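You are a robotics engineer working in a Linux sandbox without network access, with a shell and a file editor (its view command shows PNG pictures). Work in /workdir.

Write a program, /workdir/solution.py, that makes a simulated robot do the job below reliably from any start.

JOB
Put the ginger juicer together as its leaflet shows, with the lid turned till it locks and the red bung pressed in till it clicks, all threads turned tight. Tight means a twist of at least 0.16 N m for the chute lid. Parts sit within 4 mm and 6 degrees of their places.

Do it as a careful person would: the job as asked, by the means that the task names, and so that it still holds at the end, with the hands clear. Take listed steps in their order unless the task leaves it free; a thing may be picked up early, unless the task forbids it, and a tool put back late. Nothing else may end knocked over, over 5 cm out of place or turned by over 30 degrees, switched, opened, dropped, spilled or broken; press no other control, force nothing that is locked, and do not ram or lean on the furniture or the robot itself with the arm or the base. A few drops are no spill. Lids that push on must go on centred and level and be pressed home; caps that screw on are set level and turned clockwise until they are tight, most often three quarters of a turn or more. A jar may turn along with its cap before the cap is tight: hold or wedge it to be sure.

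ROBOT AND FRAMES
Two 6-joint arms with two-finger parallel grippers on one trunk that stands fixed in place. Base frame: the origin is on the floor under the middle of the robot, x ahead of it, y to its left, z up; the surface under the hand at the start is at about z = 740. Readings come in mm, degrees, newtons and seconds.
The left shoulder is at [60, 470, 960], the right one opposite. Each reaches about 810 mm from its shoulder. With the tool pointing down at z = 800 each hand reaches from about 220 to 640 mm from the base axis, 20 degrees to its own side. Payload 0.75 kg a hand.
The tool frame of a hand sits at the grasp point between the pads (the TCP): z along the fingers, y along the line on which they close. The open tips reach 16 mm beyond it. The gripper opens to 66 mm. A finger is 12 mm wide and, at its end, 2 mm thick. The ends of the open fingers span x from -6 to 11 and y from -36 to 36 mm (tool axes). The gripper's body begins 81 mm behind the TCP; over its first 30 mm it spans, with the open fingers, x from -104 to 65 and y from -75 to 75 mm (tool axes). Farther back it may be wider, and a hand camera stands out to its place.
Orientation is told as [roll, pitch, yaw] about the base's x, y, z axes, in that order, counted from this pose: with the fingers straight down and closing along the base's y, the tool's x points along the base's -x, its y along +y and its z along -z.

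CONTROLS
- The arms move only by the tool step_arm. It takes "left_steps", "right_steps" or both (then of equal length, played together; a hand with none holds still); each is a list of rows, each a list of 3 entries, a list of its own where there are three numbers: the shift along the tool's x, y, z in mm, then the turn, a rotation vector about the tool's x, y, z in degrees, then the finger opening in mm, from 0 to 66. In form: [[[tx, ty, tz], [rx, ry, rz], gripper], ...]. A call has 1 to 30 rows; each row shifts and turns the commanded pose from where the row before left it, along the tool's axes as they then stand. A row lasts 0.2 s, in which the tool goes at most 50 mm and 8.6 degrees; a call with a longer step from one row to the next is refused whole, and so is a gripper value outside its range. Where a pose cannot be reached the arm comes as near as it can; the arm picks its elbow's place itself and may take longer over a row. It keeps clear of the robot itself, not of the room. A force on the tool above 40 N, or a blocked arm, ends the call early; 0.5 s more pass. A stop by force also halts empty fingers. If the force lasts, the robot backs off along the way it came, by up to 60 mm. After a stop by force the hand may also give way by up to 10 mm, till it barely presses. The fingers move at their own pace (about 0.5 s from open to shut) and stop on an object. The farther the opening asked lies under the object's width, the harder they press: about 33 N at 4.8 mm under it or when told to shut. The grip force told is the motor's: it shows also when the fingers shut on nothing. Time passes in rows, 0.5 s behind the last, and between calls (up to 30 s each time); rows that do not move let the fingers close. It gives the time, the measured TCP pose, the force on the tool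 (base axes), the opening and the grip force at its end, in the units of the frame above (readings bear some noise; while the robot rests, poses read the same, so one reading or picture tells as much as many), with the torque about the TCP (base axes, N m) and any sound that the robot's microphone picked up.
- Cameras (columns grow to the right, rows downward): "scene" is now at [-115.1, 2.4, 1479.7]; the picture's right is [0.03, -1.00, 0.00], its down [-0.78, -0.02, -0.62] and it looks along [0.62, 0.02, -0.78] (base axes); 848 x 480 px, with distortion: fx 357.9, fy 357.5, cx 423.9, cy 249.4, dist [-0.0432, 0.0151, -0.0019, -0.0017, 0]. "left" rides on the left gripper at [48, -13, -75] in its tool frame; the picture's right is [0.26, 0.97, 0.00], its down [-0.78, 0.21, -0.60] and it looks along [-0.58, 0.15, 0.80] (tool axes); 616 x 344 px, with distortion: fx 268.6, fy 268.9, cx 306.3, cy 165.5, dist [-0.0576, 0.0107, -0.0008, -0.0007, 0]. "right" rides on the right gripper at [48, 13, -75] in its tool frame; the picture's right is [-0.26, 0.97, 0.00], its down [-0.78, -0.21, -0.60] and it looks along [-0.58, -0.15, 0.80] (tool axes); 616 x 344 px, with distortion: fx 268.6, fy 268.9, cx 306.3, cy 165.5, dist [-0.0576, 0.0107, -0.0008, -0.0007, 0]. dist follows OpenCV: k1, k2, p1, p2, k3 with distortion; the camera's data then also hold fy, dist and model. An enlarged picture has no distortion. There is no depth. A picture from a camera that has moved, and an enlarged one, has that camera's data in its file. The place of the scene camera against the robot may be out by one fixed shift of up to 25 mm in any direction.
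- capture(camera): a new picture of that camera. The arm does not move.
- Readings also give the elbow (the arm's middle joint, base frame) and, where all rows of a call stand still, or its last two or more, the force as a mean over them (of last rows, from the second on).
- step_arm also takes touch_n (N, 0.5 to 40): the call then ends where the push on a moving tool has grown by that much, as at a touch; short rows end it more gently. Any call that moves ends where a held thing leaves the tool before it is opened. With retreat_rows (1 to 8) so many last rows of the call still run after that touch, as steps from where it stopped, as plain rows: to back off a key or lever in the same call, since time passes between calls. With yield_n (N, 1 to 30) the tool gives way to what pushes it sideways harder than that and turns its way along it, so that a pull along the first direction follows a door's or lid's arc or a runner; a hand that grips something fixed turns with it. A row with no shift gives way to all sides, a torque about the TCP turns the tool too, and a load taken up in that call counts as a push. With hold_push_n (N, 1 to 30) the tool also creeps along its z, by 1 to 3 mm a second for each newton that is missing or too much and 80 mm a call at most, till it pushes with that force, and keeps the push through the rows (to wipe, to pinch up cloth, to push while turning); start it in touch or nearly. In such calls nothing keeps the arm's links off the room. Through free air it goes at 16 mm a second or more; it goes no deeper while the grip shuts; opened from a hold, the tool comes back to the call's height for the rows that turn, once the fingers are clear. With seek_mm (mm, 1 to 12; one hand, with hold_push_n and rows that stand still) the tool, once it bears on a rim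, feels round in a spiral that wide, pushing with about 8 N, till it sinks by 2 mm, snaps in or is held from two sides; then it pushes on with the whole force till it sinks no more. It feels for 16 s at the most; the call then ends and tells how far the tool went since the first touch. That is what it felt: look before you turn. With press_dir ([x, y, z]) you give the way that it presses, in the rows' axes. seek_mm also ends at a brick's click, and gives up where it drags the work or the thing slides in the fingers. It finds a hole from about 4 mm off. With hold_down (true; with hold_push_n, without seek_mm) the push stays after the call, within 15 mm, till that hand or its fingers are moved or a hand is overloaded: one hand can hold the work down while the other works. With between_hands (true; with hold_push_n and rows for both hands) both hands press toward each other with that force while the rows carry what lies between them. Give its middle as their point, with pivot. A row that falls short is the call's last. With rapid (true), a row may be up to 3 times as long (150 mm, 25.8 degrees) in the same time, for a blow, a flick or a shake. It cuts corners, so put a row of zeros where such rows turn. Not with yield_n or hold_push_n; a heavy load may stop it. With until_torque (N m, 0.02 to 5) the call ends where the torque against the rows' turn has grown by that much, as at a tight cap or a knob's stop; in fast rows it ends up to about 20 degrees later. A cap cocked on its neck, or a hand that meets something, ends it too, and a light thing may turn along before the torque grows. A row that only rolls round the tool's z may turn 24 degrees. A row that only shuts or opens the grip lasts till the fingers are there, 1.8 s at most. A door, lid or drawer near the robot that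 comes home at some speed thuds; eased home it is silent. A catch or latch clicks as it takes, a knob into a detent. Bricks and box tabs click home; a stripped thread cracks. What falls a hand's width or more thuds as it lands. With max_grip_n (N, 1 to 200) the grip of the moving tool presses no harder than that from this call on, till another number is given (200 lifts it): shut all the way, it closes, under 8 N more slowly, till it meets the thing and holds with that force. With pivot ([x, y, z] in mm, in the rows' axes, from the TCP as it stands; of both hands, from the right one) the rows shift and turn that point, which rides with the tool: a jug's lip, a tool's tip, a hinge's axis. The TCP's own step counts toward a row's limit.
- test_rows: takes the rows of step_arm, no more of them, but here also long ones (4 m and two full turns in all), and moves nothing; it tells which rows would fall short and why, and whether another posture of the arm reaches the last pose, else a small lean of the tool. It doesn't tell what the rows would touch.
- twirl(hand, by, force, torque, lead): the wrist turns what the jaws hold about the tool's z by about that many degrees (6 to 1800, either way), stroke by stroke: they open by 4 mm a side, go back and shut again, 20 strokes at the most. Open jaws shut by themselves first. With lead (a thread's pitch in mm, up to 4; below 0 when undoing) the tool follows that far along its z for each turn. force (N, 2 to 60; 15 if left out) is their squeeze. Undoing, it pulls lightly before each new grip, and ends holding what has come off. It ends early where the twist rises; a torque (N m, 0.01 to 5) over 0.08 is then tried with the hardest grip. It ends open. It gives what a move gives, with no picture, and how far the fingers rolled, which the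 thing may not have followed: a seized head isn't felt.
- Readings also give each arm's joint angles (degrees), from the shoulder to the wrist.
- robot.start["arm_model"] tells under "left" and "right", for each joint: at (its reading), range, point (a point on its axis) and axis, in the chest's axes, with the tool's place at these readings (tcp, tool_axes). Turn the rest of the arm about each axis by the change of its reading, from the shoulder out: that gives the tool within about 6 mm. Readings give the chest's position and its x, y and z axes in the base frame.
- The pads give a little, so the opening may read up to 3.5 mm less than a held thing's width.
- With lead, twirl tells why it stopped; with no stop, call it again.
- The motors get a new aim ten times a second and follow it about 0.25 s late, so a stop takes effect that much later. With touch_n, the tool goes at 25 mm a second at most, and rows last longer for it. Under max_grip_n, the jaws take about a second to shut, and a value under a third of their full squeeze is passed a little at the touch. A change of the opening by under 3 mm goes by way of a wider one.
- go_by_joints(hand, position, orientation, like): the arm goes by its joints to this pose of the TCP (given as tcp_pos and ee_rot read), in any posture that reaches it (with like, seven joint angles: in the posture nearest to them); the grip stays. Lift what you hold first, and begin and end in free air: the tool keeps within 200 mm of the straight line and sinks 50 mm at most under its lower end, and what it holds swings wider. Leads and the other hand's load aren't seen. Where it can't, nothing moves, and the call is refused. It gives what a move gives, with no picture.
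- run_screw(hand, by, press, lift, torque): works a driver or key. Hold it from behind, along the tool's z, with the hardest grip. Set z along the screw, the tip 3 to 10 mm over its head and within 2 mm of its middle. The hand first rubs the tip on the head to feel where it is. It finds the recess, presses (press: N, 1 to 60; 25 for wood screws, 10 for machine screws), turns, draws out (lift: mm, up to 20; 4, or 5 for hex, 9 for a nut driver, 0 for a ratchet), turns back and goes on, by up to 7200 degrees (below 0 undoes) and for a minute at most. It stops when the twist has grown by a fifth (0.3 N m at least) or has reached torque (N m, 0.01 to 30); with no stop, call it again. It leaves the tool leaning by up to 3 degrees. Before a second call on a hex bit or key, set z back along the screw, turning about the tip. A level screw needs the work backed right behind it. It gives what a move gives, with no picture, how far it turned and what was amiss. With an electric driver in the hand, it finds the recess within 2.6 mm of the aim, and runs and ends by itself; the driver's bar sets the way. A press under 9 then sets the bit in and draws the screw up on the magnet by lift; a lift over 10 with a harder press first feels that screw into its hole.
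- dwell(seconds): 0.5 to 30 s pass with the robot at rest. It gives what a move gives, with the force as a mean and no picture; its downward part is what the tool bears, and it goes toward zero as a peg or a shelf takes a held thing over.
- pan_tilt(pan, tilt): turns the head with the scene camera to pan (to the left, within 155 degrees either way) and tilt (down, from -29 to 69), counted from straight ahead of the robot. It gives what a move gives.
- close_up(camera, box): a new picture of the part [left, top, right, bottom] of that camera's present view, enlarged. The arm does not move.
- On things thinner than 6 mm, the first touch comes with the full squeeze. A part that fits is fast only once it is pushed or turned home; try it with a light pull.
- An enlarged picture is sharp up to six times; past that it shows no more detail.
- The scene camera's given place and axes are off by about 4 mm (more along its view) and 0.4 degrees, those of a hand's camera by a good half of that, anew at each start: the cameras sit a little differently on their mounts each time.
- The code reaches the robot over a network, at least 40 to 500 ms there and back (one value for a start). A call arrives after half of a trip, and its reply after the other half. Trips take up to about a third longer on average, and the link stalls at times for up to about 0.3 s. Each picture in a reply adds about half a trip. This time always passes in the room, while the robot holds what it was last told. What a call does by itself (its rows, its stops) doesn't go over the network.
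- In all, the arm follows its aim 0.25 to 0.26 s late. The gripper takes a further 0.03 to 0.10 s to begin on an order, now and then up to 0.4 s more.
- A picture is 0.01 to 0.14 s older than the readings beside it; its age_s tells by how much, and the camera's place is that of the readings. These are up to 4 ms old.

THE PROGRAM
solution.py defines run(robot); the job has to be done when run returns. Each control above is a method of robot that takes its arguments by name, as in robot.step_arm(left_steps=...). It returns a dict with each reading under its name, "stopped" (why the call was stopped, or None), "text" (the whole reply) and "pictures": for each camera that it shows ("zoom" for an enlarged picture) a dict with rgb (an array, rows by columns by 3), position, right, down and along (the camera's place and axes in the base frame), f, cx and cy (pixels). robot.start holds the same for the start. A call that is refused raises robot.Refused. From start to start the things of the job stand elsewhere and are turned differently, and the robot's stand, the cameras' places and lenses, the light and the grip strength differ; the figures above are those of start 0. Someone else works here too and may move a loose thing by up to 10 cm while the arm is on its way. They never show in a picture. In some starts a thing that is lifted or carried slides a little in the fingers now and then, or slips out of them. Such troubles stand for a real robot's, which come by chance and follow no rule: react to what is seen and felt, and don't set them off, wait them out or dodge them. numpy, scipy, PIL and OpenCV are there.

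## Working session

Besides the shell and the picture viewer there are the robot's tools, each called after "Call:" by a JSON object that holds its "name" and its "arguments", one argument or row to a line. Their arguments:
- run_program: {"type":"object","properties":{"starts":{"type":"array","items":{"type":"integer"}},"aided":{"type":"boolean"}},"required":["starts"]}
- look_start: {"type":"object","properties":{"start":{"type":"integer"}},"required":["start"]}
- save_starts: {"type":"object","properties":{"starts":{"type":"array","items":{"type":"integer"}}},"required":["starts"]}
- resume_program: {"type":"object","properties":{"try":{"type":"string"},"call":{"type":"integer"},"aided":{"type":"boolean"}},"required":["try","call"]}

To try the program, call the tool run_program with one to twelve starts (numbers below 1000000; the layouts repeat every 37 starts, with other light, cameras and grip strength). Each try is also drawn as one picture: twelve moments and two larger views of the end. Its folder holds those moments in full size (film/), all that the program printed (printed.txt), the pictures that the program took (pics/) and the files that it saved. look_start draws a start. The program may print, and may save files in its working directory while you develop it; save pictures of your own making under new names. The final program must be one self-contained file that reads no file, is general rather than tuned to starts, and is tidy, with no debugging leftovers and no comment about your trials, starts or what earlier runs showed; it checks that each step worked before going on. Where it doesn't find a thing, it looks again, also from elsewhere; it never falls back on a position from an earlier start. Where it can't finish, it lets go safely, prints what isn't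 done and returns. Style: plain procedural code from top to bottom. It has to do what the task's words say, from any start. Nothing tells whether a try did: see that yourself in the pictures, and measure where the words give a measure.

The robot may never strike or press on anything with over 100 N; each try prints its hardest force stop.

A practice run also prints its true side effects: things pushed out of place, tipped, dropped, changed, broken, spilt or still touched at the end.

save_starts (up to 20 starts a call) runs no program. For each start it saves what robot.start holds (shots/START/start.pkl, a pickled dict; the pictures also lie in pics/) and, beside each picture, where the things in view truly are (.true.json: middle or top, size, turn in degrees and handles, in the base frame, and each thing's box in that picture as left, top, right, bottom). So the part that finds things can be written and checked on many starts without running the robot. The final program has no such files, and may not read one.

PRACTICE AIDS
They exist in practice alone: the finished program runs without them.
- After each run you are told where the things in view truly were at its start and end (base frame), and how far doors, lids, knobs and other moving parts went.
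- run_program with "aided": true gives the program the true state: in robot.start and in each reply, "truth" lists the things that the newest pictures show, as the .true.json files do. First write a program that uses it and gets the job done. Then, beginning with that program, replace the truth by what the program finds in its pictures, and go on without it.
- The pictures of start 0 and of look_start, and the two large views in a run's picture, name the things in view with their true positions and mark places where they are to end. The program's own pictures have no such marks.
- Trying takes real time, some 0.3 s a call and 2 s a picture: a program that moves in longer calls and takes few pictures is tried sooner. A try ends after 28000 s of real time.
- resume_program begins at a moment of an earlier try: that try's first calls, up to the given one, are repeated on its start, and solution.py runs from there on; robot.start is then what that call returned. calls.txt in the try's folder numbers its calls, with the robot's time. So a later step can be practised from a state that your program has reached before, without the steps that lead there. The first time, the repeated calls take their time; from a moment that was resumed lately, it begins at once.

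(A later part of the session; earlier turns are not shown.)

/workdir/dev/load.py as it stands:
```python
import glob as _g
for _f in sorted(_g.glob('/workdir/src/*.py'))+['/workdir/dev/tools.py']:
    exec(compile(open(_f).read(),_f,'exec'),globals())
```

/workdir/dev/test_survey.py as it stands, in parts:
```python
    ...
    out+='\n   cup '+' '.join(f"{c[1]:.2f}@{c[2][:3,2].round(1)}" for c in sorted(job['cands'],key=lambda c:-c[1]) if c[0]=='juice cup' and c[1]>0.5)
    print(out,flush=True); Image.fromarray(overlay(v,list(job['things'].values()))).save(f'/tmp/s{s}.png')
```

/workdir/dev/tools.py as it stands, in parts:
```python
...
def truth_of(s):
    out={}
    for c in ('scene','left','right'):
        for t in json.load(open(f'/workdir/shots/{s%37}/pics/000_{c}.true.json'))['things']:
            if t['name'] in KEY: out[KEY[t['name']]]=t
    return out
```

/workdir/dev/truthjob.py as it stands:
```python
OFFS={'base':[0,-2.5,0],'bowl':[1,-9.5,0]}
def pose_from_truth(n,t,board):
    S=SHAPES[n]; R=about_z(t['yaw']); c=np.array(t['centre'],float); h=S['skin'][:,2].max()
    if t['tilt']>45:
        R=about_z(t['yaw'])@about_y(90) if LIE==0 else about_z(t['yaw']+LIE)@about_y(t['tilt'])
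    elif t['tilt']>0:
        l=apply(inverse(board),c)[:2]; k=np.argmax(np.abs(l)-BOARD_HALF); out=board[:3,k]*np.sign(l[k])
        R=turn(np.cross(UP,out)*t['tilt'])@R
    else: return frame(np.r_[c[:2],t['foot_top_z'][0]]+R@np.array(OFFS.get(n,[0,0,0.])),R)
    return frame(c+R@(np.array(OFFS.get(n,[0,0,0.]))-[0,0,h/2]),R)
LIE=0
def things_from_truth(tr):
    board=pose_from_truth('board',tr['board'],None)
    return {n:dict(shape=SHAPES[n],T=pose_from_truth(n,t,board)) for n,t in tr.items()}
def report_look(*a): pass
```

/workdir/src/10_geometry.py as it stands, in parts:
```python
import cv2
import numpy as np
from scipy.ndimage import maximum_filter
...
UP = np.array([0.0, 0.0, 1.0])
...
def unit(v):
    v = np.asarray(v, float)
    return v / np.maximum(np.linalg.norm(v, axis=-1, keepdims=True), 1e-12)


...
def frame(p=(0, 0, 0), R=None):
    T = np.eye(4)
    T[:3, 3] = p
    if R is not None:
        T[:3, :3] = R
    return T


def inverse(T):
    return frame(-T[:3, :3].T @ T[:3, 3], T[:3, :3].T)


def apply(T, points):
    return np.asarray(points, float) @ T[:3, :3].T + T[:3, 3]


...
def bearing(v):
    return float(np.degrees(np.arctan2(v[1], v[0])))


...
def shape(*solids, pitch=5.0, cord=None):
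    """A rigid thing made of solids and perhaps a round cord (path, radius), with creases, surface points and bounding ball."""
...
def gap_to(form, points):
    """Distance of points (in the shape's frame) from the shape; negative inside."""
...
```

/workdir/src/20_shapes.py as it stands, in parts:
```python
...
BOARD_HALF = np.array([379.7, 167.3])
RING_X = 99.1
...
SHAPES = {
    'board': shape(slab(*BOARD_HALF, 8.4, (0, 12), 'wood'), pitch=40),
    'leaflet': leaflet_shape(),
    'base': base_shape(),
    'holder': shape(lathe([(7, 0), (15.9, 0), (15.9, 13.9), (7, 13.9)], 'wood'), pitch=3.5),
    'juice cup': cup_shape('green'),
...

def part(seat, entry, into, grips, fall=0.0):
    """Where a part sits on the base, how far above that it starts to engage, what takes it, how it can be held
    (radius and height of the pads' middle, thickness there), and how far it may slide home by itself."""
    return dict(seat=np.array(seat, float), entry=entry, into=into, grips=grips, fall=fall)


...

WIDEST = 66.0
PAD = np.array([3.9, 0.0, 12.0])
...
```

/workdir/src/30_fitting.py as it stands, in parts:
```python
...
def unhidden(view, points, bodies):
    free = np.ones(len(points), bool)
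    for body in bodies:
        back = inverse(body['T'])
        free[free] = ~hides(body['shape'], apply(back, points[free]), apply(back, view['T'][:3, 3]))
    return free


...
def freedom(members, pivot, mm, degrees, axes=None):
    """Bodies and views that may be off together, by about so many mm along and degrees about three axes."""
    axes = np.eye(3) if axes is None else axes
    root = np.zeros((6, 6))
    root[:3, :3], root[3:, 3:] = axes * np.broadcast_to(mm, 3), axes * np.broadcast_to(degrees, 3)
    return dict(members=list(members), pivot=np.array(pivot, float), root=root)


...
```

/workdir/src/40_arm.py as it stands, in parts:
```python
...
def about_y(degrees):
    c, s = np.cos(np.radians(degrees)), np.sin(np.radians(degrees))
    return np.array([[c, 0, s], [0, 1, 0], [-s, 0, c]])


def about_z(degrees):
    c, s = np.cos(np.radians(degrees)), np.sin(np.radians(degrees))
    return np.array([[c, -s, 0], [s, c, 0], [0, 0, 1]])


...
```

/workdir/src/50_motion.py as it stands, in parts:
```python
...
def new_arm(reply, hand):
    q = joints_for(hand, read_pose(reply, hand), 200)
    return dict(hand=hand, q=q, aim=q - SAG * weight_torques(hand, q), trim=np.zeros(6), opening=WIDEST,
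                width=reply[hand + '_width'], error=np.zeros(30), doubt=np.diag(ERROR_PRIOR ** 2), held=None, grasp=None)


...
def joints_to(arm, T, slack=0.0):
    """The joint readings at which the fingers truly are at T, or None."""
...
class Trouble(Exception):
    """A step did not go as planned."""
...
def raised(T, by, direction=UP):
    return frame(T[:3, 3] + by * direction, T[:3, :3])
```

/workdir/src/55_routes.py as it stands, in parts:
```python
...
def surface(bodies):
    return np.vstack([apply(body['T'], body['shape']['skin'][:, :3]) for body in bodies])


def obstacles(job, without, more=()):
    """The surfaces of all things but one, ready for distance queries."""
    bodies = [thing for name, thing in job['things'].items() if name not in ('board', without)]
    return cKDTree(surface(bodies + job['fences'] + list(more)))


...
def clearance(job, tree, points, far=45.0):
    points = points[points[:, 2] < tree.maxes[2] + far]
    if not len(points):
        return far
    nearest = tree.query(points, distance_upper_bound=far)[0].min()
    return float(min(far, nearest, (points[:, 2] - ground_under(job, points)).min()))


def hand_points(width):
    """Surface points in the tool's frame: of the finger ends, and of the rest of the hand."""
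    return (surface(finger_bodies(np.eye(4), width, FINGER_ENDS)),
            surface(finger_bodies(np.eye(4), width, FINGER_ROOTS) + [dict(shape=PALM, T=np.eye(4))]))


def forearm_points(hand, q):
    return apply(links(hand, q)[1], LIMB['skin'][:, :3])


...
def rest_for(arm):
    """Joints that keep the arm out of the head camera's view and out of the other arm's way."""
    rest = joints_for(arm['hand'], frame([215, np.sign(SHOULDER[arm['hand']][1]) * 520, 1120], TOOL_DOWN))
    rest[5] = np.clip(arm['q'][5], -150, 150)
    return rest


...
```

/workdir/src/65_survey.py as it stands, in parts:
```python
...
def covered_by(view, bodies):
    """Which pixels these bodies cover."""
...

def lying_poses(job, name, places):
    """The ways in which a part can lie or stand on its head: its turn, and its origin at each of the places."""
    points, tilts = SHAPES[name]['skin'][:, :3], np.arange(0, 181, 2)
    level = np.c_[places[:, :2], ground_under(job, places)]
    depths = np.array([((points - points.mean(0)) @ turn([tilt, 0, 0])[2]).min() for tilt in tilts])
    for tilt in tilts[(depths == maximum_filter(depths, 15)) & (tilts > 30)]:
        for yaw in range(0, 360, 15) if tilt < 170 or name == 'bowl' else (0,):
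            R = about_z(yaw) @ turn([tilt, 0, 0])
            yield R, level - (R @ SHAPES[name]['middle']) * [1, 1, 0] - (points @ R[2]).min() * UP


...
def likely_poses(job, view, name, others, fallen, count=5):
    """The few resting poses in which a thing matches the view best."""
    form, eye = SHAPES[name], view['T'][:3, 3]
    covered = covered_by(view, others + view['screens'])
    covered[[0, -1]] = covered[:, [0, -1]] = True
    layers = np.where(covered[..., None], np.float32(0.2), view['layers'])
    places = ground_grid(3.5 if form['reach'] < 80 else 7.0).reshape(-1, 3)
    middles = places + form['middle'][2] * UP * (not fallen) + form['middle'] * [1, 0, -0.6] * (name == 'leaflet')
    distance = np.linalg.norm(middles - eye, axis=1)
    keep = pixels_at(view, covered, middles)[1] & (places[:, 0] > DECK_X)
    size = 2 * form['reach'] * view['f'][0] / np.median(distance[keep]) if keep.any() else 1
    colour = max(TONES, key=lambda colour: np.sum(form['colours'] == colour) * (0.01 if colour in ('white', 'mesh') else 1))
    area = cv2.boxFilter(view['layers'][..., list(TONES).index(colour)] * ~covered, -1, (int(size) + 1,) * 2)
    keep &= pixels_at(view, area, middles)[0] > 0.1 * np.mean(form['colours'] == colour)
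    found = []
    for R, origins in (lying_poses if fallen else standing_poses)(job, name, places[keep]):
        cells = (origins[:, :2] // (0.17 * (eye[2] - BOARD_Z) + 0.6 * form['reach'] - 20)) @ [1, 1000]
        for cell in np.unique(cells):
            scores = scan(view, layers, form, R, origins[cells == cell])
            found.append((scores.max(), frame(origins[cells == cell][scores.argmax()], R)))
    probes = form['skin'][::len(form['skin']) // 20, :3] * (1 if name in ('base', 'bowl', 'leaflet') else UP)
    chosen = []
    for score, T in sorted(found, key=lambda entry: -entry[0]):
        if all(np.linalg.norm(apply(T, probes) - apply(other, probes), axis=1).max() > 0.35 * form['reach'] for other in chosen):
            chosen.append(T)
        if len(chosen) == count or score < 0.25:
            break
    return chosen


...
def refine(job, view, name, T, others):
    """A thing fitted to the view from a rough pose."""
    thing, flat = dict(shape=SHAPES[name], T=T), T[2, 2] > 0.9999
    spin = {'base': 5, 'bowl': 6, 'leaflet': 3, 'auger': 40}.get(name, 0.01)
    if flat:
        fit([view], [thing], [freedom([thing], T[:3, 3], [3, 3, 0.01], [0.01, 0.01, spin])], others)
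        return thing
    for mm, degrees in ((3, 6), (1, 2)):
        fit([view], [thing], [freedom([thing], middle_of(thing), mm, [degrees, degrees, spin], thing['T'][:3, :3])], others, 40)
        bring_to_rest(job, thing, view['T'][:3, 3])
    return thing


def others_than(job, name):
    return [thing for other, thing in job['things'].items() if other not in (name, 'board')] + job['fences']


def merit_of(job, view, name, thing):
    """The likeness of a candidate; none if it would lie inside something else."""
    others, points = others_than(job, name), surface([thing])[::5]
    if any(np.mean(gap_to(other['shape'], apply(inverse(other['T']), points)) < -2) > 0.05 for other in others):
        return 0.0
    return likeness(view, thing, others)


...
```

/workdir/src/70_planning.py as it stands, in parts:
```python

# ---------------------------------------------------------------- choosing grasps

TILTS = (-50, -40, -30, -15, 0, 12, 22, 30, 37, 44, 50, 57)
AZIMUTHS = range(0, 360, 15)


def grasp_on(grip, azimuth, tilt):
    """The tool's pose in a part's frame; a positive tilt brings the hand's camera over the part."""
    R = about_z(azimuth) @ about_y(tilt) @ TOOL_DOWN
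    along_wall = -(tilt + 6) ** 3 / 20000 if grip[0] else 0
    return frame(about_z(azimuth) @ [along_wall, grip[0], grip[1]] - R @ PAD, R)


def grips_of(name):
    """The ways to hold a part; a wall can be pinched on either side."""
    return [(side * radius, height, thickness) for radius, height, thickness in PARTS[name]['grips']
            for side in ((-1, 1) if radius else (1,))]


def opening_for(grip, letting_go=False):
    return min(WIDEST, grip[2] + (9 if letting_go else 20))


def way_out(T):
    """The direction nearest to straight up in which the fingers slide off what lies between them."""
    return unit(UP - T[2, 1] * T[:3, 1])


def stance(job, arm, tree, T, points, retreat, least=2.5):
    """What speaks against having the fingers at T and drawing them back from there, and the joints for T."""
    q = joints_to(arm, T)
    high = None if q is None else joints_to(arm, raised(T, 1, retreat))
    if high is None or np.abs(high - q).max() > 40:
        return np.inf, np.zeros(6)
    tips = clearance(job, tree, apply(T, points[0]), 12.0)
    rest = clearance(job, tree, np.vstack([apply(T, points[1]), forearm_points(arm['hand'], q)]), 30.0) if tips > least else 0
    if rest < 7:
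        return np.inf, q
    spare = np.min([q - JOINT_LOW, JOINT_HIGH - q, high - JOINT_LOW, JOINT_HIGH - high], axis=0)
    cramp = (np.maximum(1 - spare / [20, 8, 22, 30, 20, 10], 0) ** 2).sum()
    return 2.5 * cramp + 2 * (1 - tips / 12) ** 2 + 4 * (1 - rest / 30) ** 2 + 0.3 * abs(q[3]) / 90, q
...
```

View /tmp/m.png

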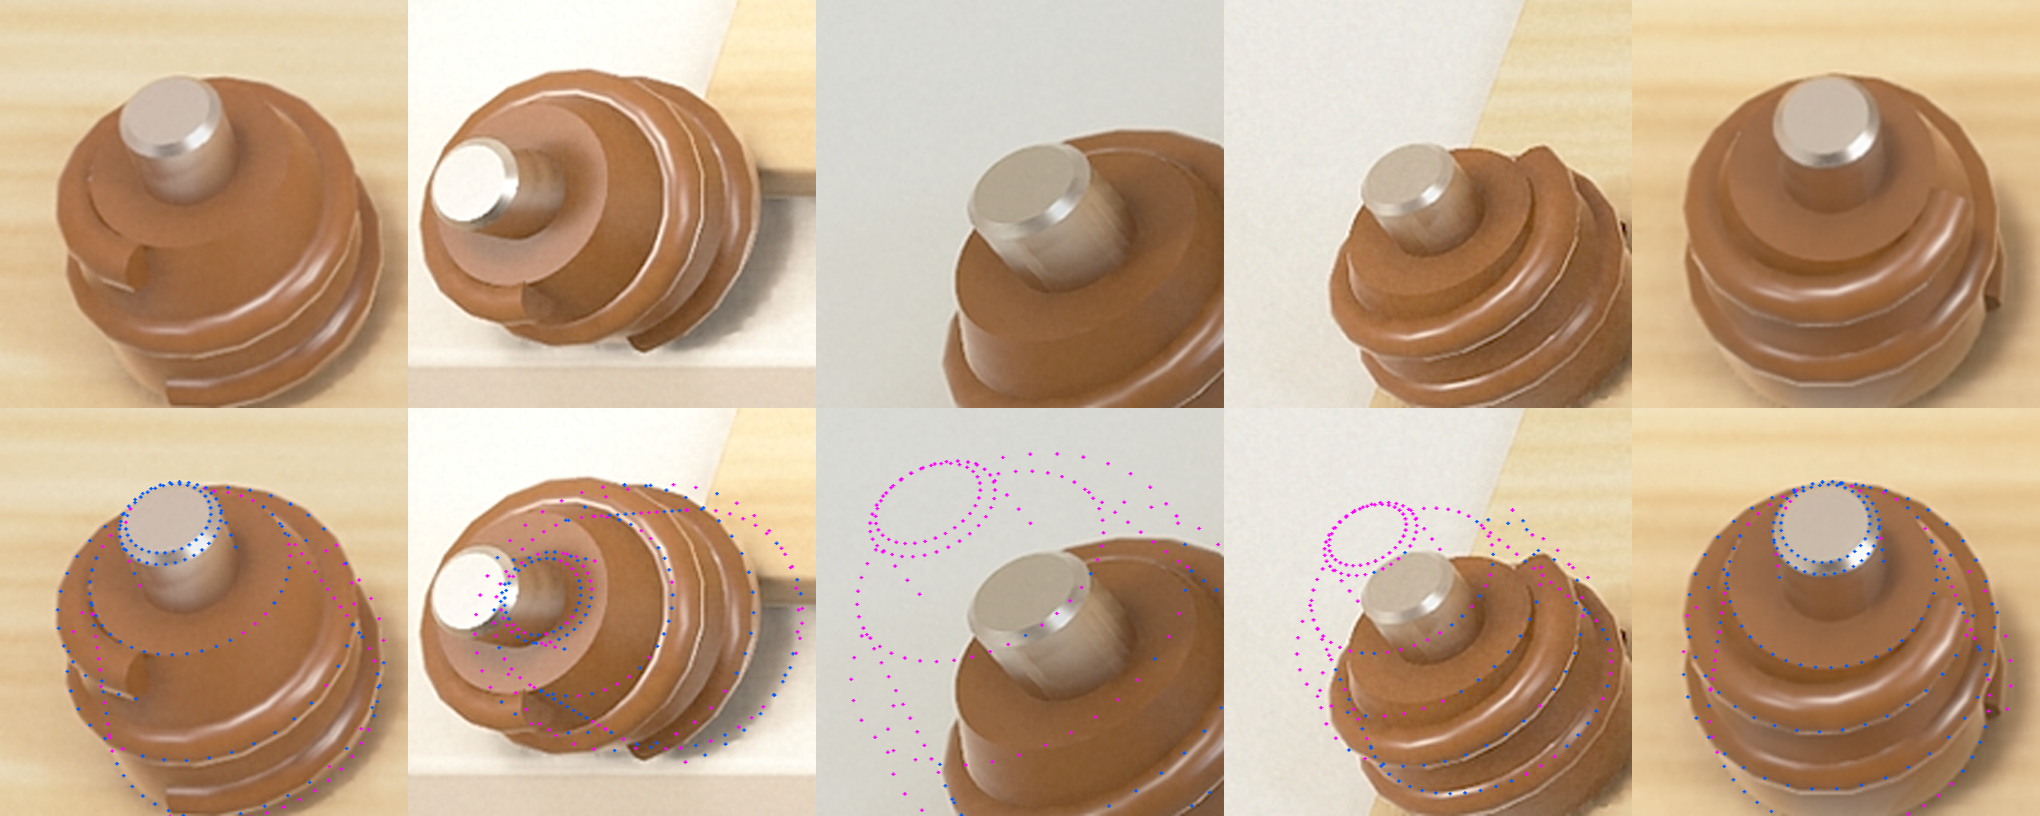

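```bash
cd /workdir && python3 - <<'E'
s=open('src/20_shapes.py').read()
a=s.index("def part(seat"); b=s.index("WIDEST = ")
s=s[:a]+'''def part(seat, entry, into, grips, fall=0.0, sinks=0.0):
    """Where a part is set on the base, how far above that it starts to engage, what takes it, how it can be held
    (radius and height of the pads' middle, thickness there, and 1 from the top or -1 from the bottom),
    how far it may slide home by itself, and how much lower it ends when it is fastened."""
    return dict(seat=np.array(seat, float), entry=entry, into=into, grips=grips, fall=fall, sinks=sinks)


CUP_GRIPS = [(0, 58, 56.8, 1), (26.9, 67, 3.0, 1), (0, 24, 56.8, -1)]
PARTS = {
    'juice cup': part((-RING_X, 0, 9.4), 8, 'base', CUP_GRIPS),
    'pulp cup': part((RING_X, 0, 9.4), 8, 'base', CUP_GRIPS),
    'sieve': part((-RING_X, 0, 67.4), 14, 'juice cup', [(0, 20.5, 58.2, 1), (0, 6, 47.0, -1)]),
    'bowl': part((0, 0, 100), 25, 'base', [(42.7, 54.5, 3.7, 1)]),
    'bung': part((-77.3, 0, 132.1), 2, 'bowl', [(0, 17, 20.8, 1), (0, 13, 20.8, -1)], sinks=6.3),
    'cage': part((0, 0, 105.2), 56, 'bowl', [(37.4, 45, 4.7, 1), (37.4, 4, 4.7, -1)], fall=19),
    'strainer': part((0, 0, 105.2), 56, 'cage', [(32, 50.5, 3.3, 1), (30, 4.5, 4.5, -1)], fall=12),
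    'auger': part((0, 0, 105.2), 56, 'strainer', [(0, 49, 16.0, 1), (0, 12, 46.0, -1)], fall=4),
    'lid': part((0, 0, 156), 6, 'bowl', [(0, 40, 48.6, 1), (47.3, 5, 3.6, -1)], sinks=3.0),
    'hopper': part((0, 0, 189), 17, 'lid', [(0, 27, 59.0, 1), (0, 7, 37.6, -1)]),
    'pusher': part((0, 0, 165), 56, 'hopper', [(0, 65, 24.0, 1), (0, 24, 28.4, -1)], fall=2),
}

'''+s[b:]
open('src/20_shapes.py','w').write(s)

s=open('src/65_survey.py').read()
s=s.replace(" + 0.6 * form['reach'] - 20))","))")
s=s.replace("        fit([view], [thing], [freedom([thing], T[:3, 3], [3, 3, 0.01], [0.01, 0.01, spin])], others)\n","        mm = 2 + thing['shape']['reach'] / 60\n        fit([view], [thing], [freedom([thing], T[:3, 3], [mm, mm, 0.01], [0.01, 0.01, spin])], others, 40)\n")
s=s.replace("def lying_poses(job, name, places):","def lying_poses(job, name, places, step=15):").replace("for yaw in range(0, 360, 15) if tilt < 170","for yaw in range(0, 360, step) if tilt < 170")
open('src/65_survey.py','w').write(s)

open('src/70_planning.py','w').write('''

# ---------------------------------------------------------------- choosing grasps

TILTS = (-78, -64, -50, -40, -30, -15, 0, 12, 22, 30, 37, 44, 50, 57, 68, 80)
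AZIMUTHS = range(0, 360, 15)


def grasp_on(grip, azimuth, tilt):
    """The tool's pose in a part's frame; a positive tilt brings the hand's camera over the part."""
    radius, height, _, end = grip
    R = about_z(azimuth) @ about_y(tilt) @ TOOL_DOWN
    along_wall = -(tilt + 6) ** 3 / 20000 if radius else 0
    return frame([0, 0, height], np.diag([1, end, end])) @ frame(about_z(azimuth) @ [along_wall, radius, 0] - R @ PAD, R)


def opening_for(grip, letting_go=False):
    return min(WIDEST, grip[2] + (9 if letting_go else 20))


@functools.cache
def grasps_of(name):
    """All ways to hold a part, by grip, tilt and azimuth: the grips, the tool's poses, and what speaks against each."""
    grips = [(side * grip[0],) + grip[1:] for grip in PARTS[name]['grips'] for side in ((-1, 1) if grip[0] else (1,))]
    poses = np.array([[[grasp_on(grip, azimuth, tilt) for azimuth in AZIMUTHS] for tilt in TILTS] for grip in grips])
    costs = np.full(poses.shape[:3], np.inf)
    for g, t, a in np.ndindex(costs.shape):
        pinched, tilt = grips[g][0] != 0, TILTS[t]
        if a and name != 'bowl':
            costs[g, t, a] = costs[g, t, 0]
        elif abs(tilt) < 60 or not pinched:
            if gap_to(SHAPES[name], apply(poses[g, t, a], hand_points(opening_for(grips[g]))[1])).min() > 5:
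                costs[g, t, a] = ((tilt - 30) / 40) ** 2 + (tilt / 60) ** 4 + pinched * (1.5 * ('cup' in name) + (tilt / 48) ** 6)
    return grips, poses, costs


def way_out(T):
    """The direction nearest to straight up in which the fingers slide off what lies between them."""
    return unit(UP - T[2, 1] * T[:3, 1])


def stance(job, arm, tree, T, width, retreat, least=2.5):
    """What speaks against having the fingers at T and drawing them back from there, and the joints for T."""
    q = joints_to(arm, T)
    high = None if q is None else joints_to(arm, raised(T, 1, retreat))
    if high is None or np.abs(high - q).max() > 40:
        return np.inf, np.zeros(6)
    ends, body = hand_points(width)
    tips = clearance(job, tree, apply(T, ends), 12.0)
    rest = clearance(job, tree, np.vstack([apply(T, body), forearm_points(arm['hand'], q)]), 30.0) if tips > least else 0
    if rest < 7:
        return np.inf, q
    spare = np.min([q - JOINT_LOW, JOINT_HIGH - q, high - JOINT_LOW, JOINT_HIGH - high], axis=0)
    cramp = (np.maximum(1 - spare / [20, 8, 22, 30, 20, 10], 0) ** 2).sum()
    return 2.5 * cramp + 2 * (1 - tips / 12) ** 2 + 4 * (1 - rest / 30) ** 2 + 0.3 * abs(q[3]) / 90, q


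def stances(job, arm, tree, name, T, rise=45, letting_go=False):
    """For all ways to hold a part that is at T: the cost of the arm's stance, and its joints."""
    grips, poses, own = grasps_of(name)
    costs, joints, tools = np.full(own.shape, np.inf), np.zeros(own.shape + (6,)), T @ poses
    wrists = tools[..., :3, 3] - HAND_LENGTH * tools[..., :3, 2] - SHOULDER[arm['hand']]
    hopeful = (tools[..., 2, 2] < -0.15) & (np.abs(tools[..., 2, 1]) < 0.6) & (np.linalg.norm(wrists, axis=-1) < 630)
    for g, t, a in np.argwhere(hopeful & (own < np.inf)):
        tool = tools[g, t, a]
        cost, joints[g, t, a] = stance(job, arm, tree, tool, opening_for(grips[g], letting_go), rise * way_out(tool))
        costs[g, t, a] = cost + 3 * tool[2, 1] ** 2
    return costs, joints


def swing_cost(turned):
    return (turned[..., 3] / 140) ** 4 + (turned[..., 5] / 200) ** 4


def best_move(arm, name, taking, leaving):
    """The best pairing of a stance for taking a part with one for leaving it. All parts but the bowl are round."""
    grips, poses, own = grasps_of(name)
    costs = (own + taking[0])[..., None] + leaving[0][:, :, None, :] + swing_cost(taking[1][:, :, :, None] - leaving[1][:, :, None, :])
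    if name == 'bowl':
        costs = costs + np.where(np.eye(len(AZIMUTHS)), 0, np.inf)
    g, t, a, _ = np.unravel_index(costs.argmin(), costs.shape)
    return dict(cost=costs.min(), arm=arm, grip=grips[g], grasp=poses[g, t, a], spot=None)


def seat_of(job, name):
    """Where a part belongs now: on the axis of the part that takes it."""
    base, into = job['things']['base']['T'], PARTS[name]['into']
    T = base @ frame(PARTS[name]['seat'])
    if name == 'bung':
        T[:3, 3] = apply(job['things'][into]['T'], PARTS[name]['seat'] - PARTS[into]['seat'])
    elif into != 'base':
        axis = job['things'][into]['T']
        T[:2, 3] = apply(axis, [0, 0, T[2, 3] + PARTS[name]['entry'] - axis[2, 3]])[:2]
    return T


def rise_from_seat(name):
    return PARTS[name]['entry'] + 18 - PARTS[name]['fall']


def free_spots(job, name, lying, count):
    """Poses on the board, between the arms, in which a part can be left to be taken anew; the best come first."""
    board, form = job['things']['board']['T'], SHAPES[name]
    grid = np.stack(np.meshgrid(*[np.arange(-half + 30, half - 29, 12) for half in BOARD_HALF], [12.0]), -1)
    places = apply(board, grid.reshape(-1, 3))
    others = cKDTree(surface(others_than(job, name))[:, :2])
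    farthest = np.max([np.linalg.norm((places - at)[:, :2], axis=1) for at in SHOULDER.values()], axis=0)
    standing = [(about_z(yaw), places) for yaw in (range(0, 360, 45) if name == 'bowl' else (0,))]
    spots = []
    for R, origins in lying_poses(job, name, places, 30) if lying else standing:
        points = form['skin'][:, :3] @ R.T
        rim, foot = (p[ConvexHull(p[:, :2], qhull_options='QJ').vertices] for p in (points, points[points[:, 2] < points[:, 2].min() + 6]))
        rim = np.vstack([rim[::1 + len(rim) // 24], points[::len(points) // 12]])
        room = others.query((origins[:, None] + rim)[..., :2], distance_upper_bound=60)[0].min(1)
        on_board = (np.abs(apply(inverse(board), origins[:, None] + foot)[..., :2]) < BOARD_HALF - 6).all((1, 2))
        merit = np.where(on_board & (room > 14), 2.5 * np.minimum(room, 50) - np.maximum(farthest, 560), -np.inf)
        for rank in range(count):
            if merit.max() > -np.inf:
                spots.append((merit.max() - 100 * rank, frame(origins[merit.argmax()], R)))
                merit[np.linalg.norm(places - places[merit.argmax()], axis=1) < 55] = -np.inf
    return [T for _, T in sorted(spots, key=lambda spot: -spot[0])]


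def plan_move(job, name):
    """The next move for a part: to its seat, or to a spot from which it gets there more easily."""
    arms, tree, T = job['arms'].values(), obstacles(job, name), job['things'][name]['T']
    seat = raised(seat_of(job, name), PARTS[name]['fall'])
    taking = [stances(job, arm, tree, name, T) for arm in arms]
    seating = [stances(job, arm, tree, name, seat, rise_from_seat(name), True) for arm in arms]
    moves = [best_move(arm, name, *pair) for arm, *pair in zip(arms, taking, seating)]
    enough = 4.5 if name not in job['relayed'] else 12.0
    for lying in (False, True) if T[2, 2] < 0.7 else (False,):
        for spot in free_spots(job, name, lying, 3 if lying or name == 'bowl' else 6):
            if min(move['cost'] for move in moves) < enough:
                break
            enough += 0.25
            there = [stances(job, arm, tree, name, spot) for arm in arms]
            onward = min(best_move(arm, name, *pair)['cost'] for arm, *pair in zip(arms, there, seating))
            for arm, *pair in zip(arms, taking, there):
                move = best_move(arm, name, *pair)
                moves.append(dict(move, cost=0.5 * move['cost'] + min(onward, 40) + 2.0, spot=spot))
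    move = min(moves, key=lambda m: m['cost'])
    if move['cost'] == np.inf:
        raise Trouble('no hand can take the %s to its place' % name)
    return move


def best_spin(job, arm, T, rise, spins=range(0, 360, 6)):
    """The turn of the held part about its own axis with which it is best left at T, and its cost."""
    tree, options = obstacles(job, arm['held']), []
    for spin in (0,) if arm['held'] == 'bowl' else spins:
        tool = T @ frame(R=about_z(spin)) @ arm['grasp']
        cost, q = stance(job, arm, tree, tool, opening_for(arm['grip'], True), rise * way_out(tool), 1.0)
        options.append((cost + 3 * tool[2, 1] ** 2 + swing_cost(q - arm['q']), spin))
    return min(options)
''')
s=open('src/10_geometry.py').read()
s=s.replace("import cv2\n","import functools\n\nimport cv2\n",1)
open('src/10_geometry.py','w').write(s)
s=open('src/55_routes.py').read()
s=s.replace("def hand_points(width):","@functools.lru_cache(64)\ndef hand_points(width):")
s=s.replace('''def obstacles(job, without, more=()):
    """The surfaces of all things but one, ready for distance queries."""
    bodies = [thing for name, thing in job['things'].items() if name not in ('board', without)]
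    return cKDTree(surface(bodies + job['fences'] + list(more)))
''','''def others_than(job, name):
    return [thing for other, thing in job['things'].items() if other not in (name, 'board')]


def obstacles(job, without, more=()):
    """The surfaces of all things but one, ready for distance queries."""
    return cKDTree(surface(others_than(job, without) + list(more)))
''')
open('src/55_routes.py','w').write(s)
s=open('src/65_survey.py').read()
a=s.index("def others_than"); b=s.index("def merit_of"); s=s[:a]+s[b:]
open('src/65_survey.py','w').write(s)
E
cat > dev/plan_all.py <<'E'
exec(open('/workdir/dev/load.py').read()); exec(open('/workdir/dev/truthjob.py').read())
import sys
for s in map(int,sys.argv[1:]):
    st=pickle.load(open(f'/workdir/shots/{s}/start.pkl','rb')); tr=truth_of(s)
    job=dict(things=things_from_truth(tr),mounted=[],relayed=[],arms={h:new_arm(st,h) for h in HANDS})
    f=f'/tmp/things{s}.pkl'
    if os.path.exists(f): job['things']={n:dict(shape=SHAPES[n],T=T) for n,T in pickle.load(open(f,'rb')).items()}
    for h,a in job['arms'].items(): a['q']=rest_for(a)
    out=[]; t=time.time()
    for n in PARTS:
        if n in job['things']:
          for k in range(4):
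            try: m=plan_move(job,n)
            except Trouble: out.append(n[:4]+':FAIL'); break
            g=m['grasp']; tilt=np.degrees(np.arctan2(g[2,0],-g[2,2]))
            out.append(f"{n[:4]}:{m['arm']['hand'][0]}{tilt:.0f}{'p' if m['grip'][0] else ''}{'' if m['spot'] is None else '>' if m['spot'][2,2]>.9 else '>>'}={m['cost']:.1f}")
            if m['spot'] is None: break
            job['things'][n]['T']=m['spot']; job['relayed'].append(n)
        job['things'][n]=dict(shape=SHAPES[n],T=seat_of(job,n)); job['mounted'].append(n)
    print(s,job['things']['base']['T'][:2,3].round(),round(tr['base']['yaw']),' '.join(out),round(time.time()-t),flush=True)
E
sed -i "s|    print(out,flush=True); |    print(out,flush=True); pickle.dump({n:t['T'] for n,t in job['things'].items()},open(f'/tmp/things{s}.pkl','wb')); |" dev/test_survey.py
export OMP_NUM_THREADS=1 OPENBLAS_NUM_THREADS=1; ( (python3 dev/test_survey.py 4 6 27 3 32; python3 dev/plan_all.py 4 6 27 3 32)  > /tmp/o1 2>&1 & (python3 dev/test_survey.py 1 10 35 30 19; python3 dev/plan_all.py 1 10 35 30 19) >/tmp/o2 2>&1; wait); cat /tmp/o1 /tmp/o2 | grep -v '^   cup' | sed -E 's/; bowl.*//'
```

```text
4 cam 10.2 board [-11.  -3.] 0.4s all 25s
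 base 0.84/0.68 12s; leaf 0.67/0.45 3s
6 cam -3.8 board [3. 9.] 0.3s all 22s
 base 0.85/0.68 9s; leaf 0.84/0.39
27 cam 5.6 board [-1.  9.] 0.3s all 22s
 base 0.90/0.85 9s; leaf 0.69/0.45
3 cam 4.8 board [10. 10.] 0.3s all 21s
 base 0.81/0.75 8s; leaf 0.62/0.32
32 cam 8.6 board [  2. -11.] 0.3s all 21s
 base 0.89/0.76 9s; leaf 0.68/0.43
4 [588.  45.] -117 juic:r22>=2.9 juic:l30=0.8 pulp:r22=0.1 siev:l37=3.1 bowl:l30p=0.6 bung:r22>=3.8 bung:l37=1.7 cage:l37p=1.7 stra:l37p=1.9 auge:l37=2.3 lid:r50=1.8 hopp:l44=0.7 push:r57=3.6 17
6 [574. -40.] -118 juic:l44=1.1 pulp:r22=0.2 siev:r22>=4.0 siev:l37=2.0 bowl:l44p=2.6 bung:r22>=4.1 bung:l44=2.0 cage:l44p=4.3 stra:r37p=1.8 auge:l22>=4.3 auge:r37=2.2 lid:r37=0.4 hopp:r44=0.8 push:r44=1.1 16
27 [523. -37.] -172 juic:r-123>>=10.4 juic:r44p=7.5 pulp:r22=0.2 siev:l22>=42.1 siev:l22>=42.1 siev:l22>=42.1 siev:l22>=42.1 bowl:l37p=2.3 bung:r-40=6.6 cage:l37p=1.8 stra:r30p=1.3 auge:l37=3.3 lid:r30=0.3 hopp:r30=0.4 push:r37=0.5 54
3 [597.  87.] 70 juic:r30=0.4 pulp:l30=0.3 siev:r37=0.9 bowl:l22p>=2.7 bowl:l30p=0.3 bung:r44=0.7 cage:l30p=1.4 stra:l30p=1.6 auge:l30=1.8 lid:r22>=2.5 lid:l37=0.4 hopp:l37=0.5 push:r37>=3.2 push:l44=0.7 16
32 [540. -43.] -90 juic:r12>=2.3 juic:l22=0.1 pulp:r22=0.2 siev:l22=0.7 bowl:l0p>=3.1 bowl:r22p=0.2 bung:r22>=2.5 bung:l30=0.5 cage:l44p=2.5 stra:l44p=2.9 auge:l22>=3.3 auge:r30=1.2 lid:r30=0.2 hopp:r30=0.5 push:r-112>>=6.0 push:r44=1.0 28
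1 cam 13.1 board [14. 14.] 0.4s all 25s
 base 0.88/0.77 12s; leaf 0.67/0.47 3s
10 cam 6.0 board [ -5. -12.] 0.3s all 22s
 base 0.88/0.77 8s; leaf 0.64/0.44
35 cam 4.8 board [-12.   5.] 0.3s all 21s
 base 0.88/0.80 9s; leaf 0.68/0.44
30 cam 9.8 board [ 8. 11.] 0.3s all 24s
 base 0.86/0.72 8s; leaf 0.62/0.34 3s
19 cam 6.5 board [9. 7.] 0.3s all 20s
 base 0.86/0.75 8s; leaf 0.60/0.50
1 [555. -56.] -90 juic:r22>=2.3 juic:l22=0.2 pulp:r22=0.2 siev:l22=0.9 bowl:l44p>=3.7 bowl:r30p=0.4 bung:r22>=3.4 bung:l30=1.2 cage:l44p=3.7 stra:r30p=1.3 auge:r30=1.3 lid:r30=0.2 hopp:r37=0.5 push:r37=0.6 19
10 [485.  18.] -90 juic:r-112>>=13.9 juic:l-64=9.4 pulp:r22=0.2 siev:l-30=5.2 bowl:l22p=0.2 bung:r12>=5.4 bung:l12=3.0 cage:l22p=1.2 stra:l22p=1.2 auge:l30=1.3 lid:r30=0.3 hopp:r37=0.5 push:l37=0.4 42
35 [532. 108.] -10 juic:r57=2.6 pulp:r22>=5.3 pulp:l37p=3.3 siev:r37=1.5 bowl:l22p=0.2 bung:r44=0.8 cage:l22p=1.1 stra:l22p=1.2 auge:l22=0.6 lid:l44=1.2 hopp:l22=0.2 push:r30>=2.8 push:l30=0.3 21
30 [497. 145.] -91 pulp:r30=0.5 siev:l12=0.7 bowl:l22p=0.3 bung:l37=1.1 cage:l22p=1.1 stra:l22p=1.2 auge:l12=0.3 lid:r22>=2.2 lid:l22=0.2 hopp:l22=0.3 push:l37=0.4 12
19 [500. 136.] -90 juic:l37=0.6 pulp:r30=0.2 siev:l30=1.3 bowl:l22p=0.2 bung:l44=2.0 cage:l22p=1.1 stra:l22p=1.2 auge:l12=0.4 lid:r22>=2.2 lid:l22=0.1 hopp:l22=0.3 push:r22>=2.3 push:l22=0.2 17
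```

```bash
cd /workdir && python3 - <<'E'
s=open('src/65_survey.py').read()
s=s.replace("    covered = covered_by(view, others + view['screens'])\n","    backdrop = [thing for thing in others if thing['shape'] is SHAPES['leaflet']]\n    covered = covered_by(view, [thing for thing in others if thing['shape'] is not SHAPES['leaflet']] + view['screens'])\n")
s=s.replace("    size = 2 * form['reach']","    keep[keep] = unhidden(view, middles[keep], backdrop)\n    size = 2 * form['reach']")
open('src/65_survey.py','w').write(s)
E
cat > /tmp/a.py <<'E'
exec(open('/workdir/dev/load.py').read()); exec(open('/workdir/dev/truthjob.py').read())
def mk(s):
    st=pickle.load(open(f'/workdir/shots/{s}/start.pkl','rb'))
    job=dict(mounted=[],relayed=[],arms={h:new_arm(st,h) for h in HANDS})
    job['things']={n:dict(shape=SHAPES[n],T=T) for n,T in pickle.load(open(f'/tmp/things{s}.pkl','rb')).items()}
    return job
job=mk(27); th=job['things']
for n in('juice cup','pulp cup'): th[n]['T']=seat_of(job,n)
print(th['leaflet']['T'][:3,3],bearing(th['leaflet']['T'][:3,0]),seat_of(job,'sieve')[:3,3])
grips,poses,own=grasps_of('sieve'); seat=seat_of(job,'sieve')
for h,arm in job['arms'].items():
  out=[]
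  for t,a in np.ndindex(own.shape[1:]):
    T=seat@poses[0,t,a]; q=joints_to(arm,T)
    if q is None: continue
    hi=joints_to(arm,raised(T,32)) is not None
    e,b=hand_points(66); d={n:(cKDTree(surface([x])).query(apply(T,e))[0].min(),cKDTree(surface([x])).query(np.vstack([apply(T,b),forearm_points(h,q)]))[0].min()) for n,x in th.items() if n in('base','leaflet','juice cup','pulp cup','bowl')}
    out.append((min(min(v[0]-2.5,v[1]-7) for v in d.values()),TILTS[t],round(bearing(T[:3,2])),hi,own[0,t,a].round(1),{n[:4]:np.round(v).tolist() for n,v in d.items() if v[0]<8 or v[1]<15}))
  for o in sorted(out,key=lambda o:-o[0])[:7]: print(h,o)
job=mk(10); th=job['things']; n='juice cup'; tree=obstacles(job,n); arms=job['arms'].values()
taking=[stances(job,a,tree,n,th[n]['T']) for a in arms]; seating=[stances(job,a,tree,n,seat_of(job,n),26,True) for a in arms]
for spot in free_spots(job,n,True,3):
    there=[stances(job,a,tree,n,spot) for a in arms]
    print(spot[:2,3].round(),round(bearing(spot[:3,2])),spot[2,2].round(),np.round([best_move(a,n,*p)['cost'] for a,*p in zip(arms,taking,there)],1),np.round([best_move(a,n,*p)['cost'] for a,*p in zip(arms,there,seating)],1),end=' | ')
E
python3 /tmp/a.py
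```

```text
[745.94 -43.85 740.  ] -8.953443140147128 [621.6  -22.86 819.4 ]
left (np.float64(-5.41098980415398), 57, -67, True, np.float64(1.3), {'base': [1.0, 2.0], 'bowl': [89.0, 2.0], 'juic': [6.0, 31.0]})
left (np.float64(-5.4361071451148995), -50, -37, True, np.float64(4.5), {'base': [0.0, 2.0], 'juic': [5.0, 34.0]})
left (np.float64(-5.446880660012584), -50, -52, True, np.float64(4.5), {'base': [1.0, 2.0], 'juic': [5.0, 34.0]})
left (np.float64(-5.467697886654428), -64, -22, True, np.float64(6.8), {'base': [1.0, 2.0], 'juic': [5.0, 30.0]})
left (np.float64(-5.498327341222213), 57, -22, True, np.float64(1.3), {'base': [0.0, 2.0], 'juic': [6.0, 31.0]})
left (np.float64(-5.6331241955030285), 57, -52, True, np.float64(1.3), {'base': [1.0, 1.0], 'bowl': [81.0, 4.0], 'juic': [6.0, 31.0]})
left (np.float64(-5.6861154328552335), 50, -37, True, np.float64(0.7), {'base': [1.0, 1.0], 'juic': [6.0, 33.0]})
right (np.float64(-4.188753483278671), 37, 53, True, np.float64(0.2), {'base': [1.0, 3.0], 'juic': [6.0, 36.0]})
right (np.float64(-4.886180034737757), 44, 8, True, np.float64(0.4), {'base': [18.0, 2.0], 'pulp': [136.0, 12.0], 'juic': [6.0, 34.0]})
right (np.float64(-4.9123017227299774), -40, 53, True, np.float64(3.3), {'base': [1.0, 2.0], 'juic': [6.0, 37.0]})
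right (np.float64(-5.2299003998263025), 44, 53, True, np.float64(0.4), {'base': [1.0, 2.0], 'juic': [6.0, 34.0]})
right (np.float64(-5.420577596358627), -64, 8, True, np.float64(6.8), {'base': [15.0, 2.0], 'juic': [5.0, 30.0]})
right (np.float64(-5.4468526703364235), -50, 68, True, np.float64(4.5), {'base': [1.0, 2.0], 'juic': [5.0, 34.0]})
right (np.float64(-5.452929983995222), -40, 38, True, np.float64(3.3), {'base': [2.0, 2.0], 'juic': [5.0, 37.0]})
[372. -76.] -90 -1.0 [inf 2.5] [inf inf] | [ 372. -124.] 90 0.0 [inf  7.] [15.6  inf] | [372. -52.] -90 0.0 [inf 4.9] [inf inf] | [408. -64.] 180 0.0 [inf 5.3] [inf inf] | [336. -64.] 0 0.0 [inf 8.2] [inf inf] | [354. -45.] -60 0.0 [inf inf] [inf inf] | [378. -69.] -120 0.0 [inf 7.3] [inf inf] | [ 342. -131.] 60 0.0 [inf inf] [inf inf] | [ 391. -130.] 150 0.0 [inf  5.] [9.4 inf] | [ 340. -130.] 30 0.0 [inf inf] [inf inf] | [403. -94.] -150 0.0 [inf 6.2] [ inf 11.2] | [328. -94.] -30 0.0 [inf 6.9] [inf inf] | [ 390. -143.] 120 0.0 [inf 5.1] [inf inf] | [372.  92.] -90 -1.0 [inf 5.4] [inf inf] | [372.  80.] 90 0.0 [inf inf] [3.1 inf] | [ 336. -124.] 0 0.0 [inf 8.5] [ inf 10.2] | [ 408. -124.] 180 0.0 [inf  5.] [inf inf] | [329. 242.] -30 0.0 [inf inf] [3.8 inf] | [391. 206.] 150 0.0 [inf inf] [4.1 inf] | [427. 230.] -150 0.0 [inf inf] [4.5 inf] | [365. 194.] 30 0.0 [inf inf] [9.4 inf] | [402. 181.] 120 0.0 [inf inf] [2.3 inf] | [366. 243.] -60 0.0 [inf inf] [2.5 inf] | [288. 284.] -90 0.0 [inf inf] [3.6 inf] | [366. 193.] 60 0.0 [inf inf] [2.6 inf] | [402. 255.] -120 0.0 [inf inf] [4.3 inf] | [384. 200.] -90 -1.0 [inf inf] [inf inf] | [276. 248.] 0 0.0 [inf inf] [2.5 inf] | [348. 248.] 180 0.0 [inf inf] [14.9  inf] | [372. 176.] -90 0.0 [inf inf] [inf inf] | [281. 278.] -30 0.0 [inf inf] [ 3. inf] | [384. 188.] 90 0.0 [inf inf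] [2.2 inf] | [343. 242.] 150 0.0 [inf inf] [9.3 inf] | [294. 229.] 60 0.0 [inf inf] [2.3 inf] | [330. 291.] -120 0.0 [inf inf] [4.4 inf] | [343. 278.] -150 0.0 [inf inf] [14.5  inf] | [306. 291.] -60 0.0 [inf inf] [1.7 inf] | [281. 242.] 30 0.0 [inf inf] [2.3 inf] | [342. 229.] 120 0.0 [inf inf] [2.8 inf] | 
```

```bash
cd /workdir && python3 - <<'E'
s=open('src/70_planning.py').read()
a=s.index("def plan_move"); b=s.index("def best_spin")
s=s[:a]+'''def plan_move(job, name):
    """The next move for a part: to its seat, or to a spot from which it gets there more easily."""
    arms, tree, T = job['arms'].values(), obstacles(job, name), job['things'][name]['T']
    seat = raised(seat_of(job, name), PARTS[name]['fall'])
    goals = [([stances(job, arm, tree, name, seat, rise_from_seat(name), True) for arm in arms], None, 0.0)]

    def cheapest(here, goals):
        moves = [dict(best_move(arm, name, *pair), spot=spot, onward=onward)
                 for there, spot, onward in goals for arm, *pair in zip(arms, here, there)]
        moves = [dict(move, cost=move['cost'] * (1 if move['spot'] is None else 0.5) + move['onward']) for move in moves]
        return min(moves, key=lambda move: move['cost'])

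    taking = [stances(job, arm, tree, name, T) for arm in arms]
    best, enough = cheapest(taking, goals), 4.5
    for lying in (False, True) if T[2, 2] < 0.7 else (False,):
        for spot in free_spots(job, name, lying, 3 if lying or name == 'bowl' else 6):
            if best['cost'] < enough:
                break
            there = [stances(job, arm, tree, name, spot) for arm in arms]
            goal = (there, spot, cheapest(there, goals if lying else goals[:1])['cost'] + 2.0)
            best, enough = min(best, cheapest(taking, [goal]), key=lambda move: move['cost']), enough + 0.2
            if not lying and goal[2] < np.inf:
                goals.append(goal)
    if best['cost'] == np.inf:
        raise Trouble('no hand can take the %s to its place' % name)
    return best


'''+s[b:]
s=s.replace("return dict(cost=costs.min(), arm=arm, grip=grips[g], grasp=poses[g, t, a], spot=None)","return dict(cost=costs.min(), arm=arm, grip=grips[g], grasp=poses[g, t, a])")
s=s.replace("pinched * (1.5 * ('cup' in name) + (tilt / 48) ** 6)","pinched * (1.5 * (grips[0][0] == 0) + (tilt / 48) ** 6)")
open('src/70_planning.py','w').write(s)
s=open('src/20_shapes.py').read()
s=s.replace("[(0, 20.5, 58.2, 1), (0, 6, 47.0, -1)])","[(0, 20.5, 58.2, 1), (27, 20.5, 4.2, 1), (0, 6, 47.0, -1)], fall=2)").replace("[(0, 27, 59.0, 1), (0, 7, 37.6, -1)]","[(0, 27, 59.0, 1), (27.7, 27.5, 3.7, 1), (0, 7, 37.6, -1)]")
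open('src/20_shapes.py','w').write(s)
s=open('dev/plan_all.py').read()
s=s.replace("    for h,a in job['arms'].items(): a['q']","    job['things'].setdefault('leaflet',dict(shape=SHAPES['leaflet'],T=frame([max(job['things']['board']['T'][0,3]+240,680),job['things']['board']['T'][1,3]+30,740])))\n    for h,a in job['arms'].items(): a['q']")
s=s.replace("    print(s,job","    out=[o for o in out if 'FAIL' in o or float(o.split('=')[1])>4.4 or '>>' in o]\n    print(s,job")
open('dev/plan_all.py','w').write(s)
E
export OMP_NUM_THREADS=1 OPENBLAS_NUM_THREADS=1; rm /tmp/things30.pkl; (python3 dev/plan_all.py 27 10 $(seq 0 9) $(seq 11 17)  > /tmp/o1 2>&1 & (python3 dev/test_survey.py 30; python3 dev/plan_all.py $(seq 18 26) $(seq 28 36)) >/tmp/o2 2>&1; wait); cat /tmp/o1 /tmp/o2
```

```text
27 [523. -37.] -172 juic:r-123>>=10.4 juic:r44p=7.5 siev:l22>=7.9 siev:r44p=5.7 bung:r-40=6.6 104
10 [485.  18.] -90 juic:r-112>>=10.7 juic:r44p>=5.5 siev:l-30=5.0 bung:r12>=5.4 81
0 [476.  60.] -177 juic:r22>=4.7 siev:r12>=5.5 bung:r12>=5.7 40
1 [555. -56.] -90  21
2 [550. -25.] -54  15
3 [597.  87.] 70  21
4 [588.  45.] -117  24
5 [619. 133.] -94  28
6 [574. -40.] -118  27
7 [540.  30.] -90 juic:r57>=4.7 24
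8 [607.  95.] -94  18
9 [590.  80.] -90 juic:r-78>=10.7 20
11 [589.  73.] 106  11
12 [536. -20.] -89  16
13 [541. 154.] -91 juic:FAIL 21
14 [447.  24.] -16  14
15 [556.   6.] 100  14
16 [535. -22.] -89  19
17 [480.  75.] -177  16
30 cam 9.8 board [ 8. 11.] 0.4s all 35s
 base 0.86/0.72 14s; leaf 0.62/0.34 4s; bowl 0.70/0.27 6s; lid 0.84/0.23; pulp 0.87/0.36; stra 0.67/0.48 4s; juic 0.81/0.54 [e3 t2/17]; push 0.90/0.22; cage 0.86/0.00; auge 0.73/0.13 [y-162]; bung 0.80/0.00; siev 0.93/0.46; hopp 0.93/0.50;
   cup 0.81@[ 0.3 -0.   0.9] 0.54@[ 0. -0.  1.] 0.53@[0.4 0.1 0.9]
18 [565.  79.] -120 bowl:l22p>=5.3 30
19 [500. 136.] -90  26
20 [547.  55.] -104  29
21 [532. -63.] -90  21
22 [490.  30.] -90  28
23 [506.  28.] -93  27
24 [569. -45.] -71  23
25 [492. 150.] -173  25
26 [540.  80.] -90  24
28 [591.  32.] -91 juic:r-64>=6.6 bowl:l37p>=5.2 32
29 [576.  11.] -74 bowl:l44p>=5.4 32
30 [497. 145.] -91 juic:l50p>=5.4 32
31 [490.  30.] -90  18
32 [540. -43.] -90 push:r-112>>=6.0 26
33 [529. -10.] -89  25
34 [540.  30.] -90  19
35 [532. 108.] -10 pulp:r22>=5.3 22
36 [534. -21.] -90  19
```

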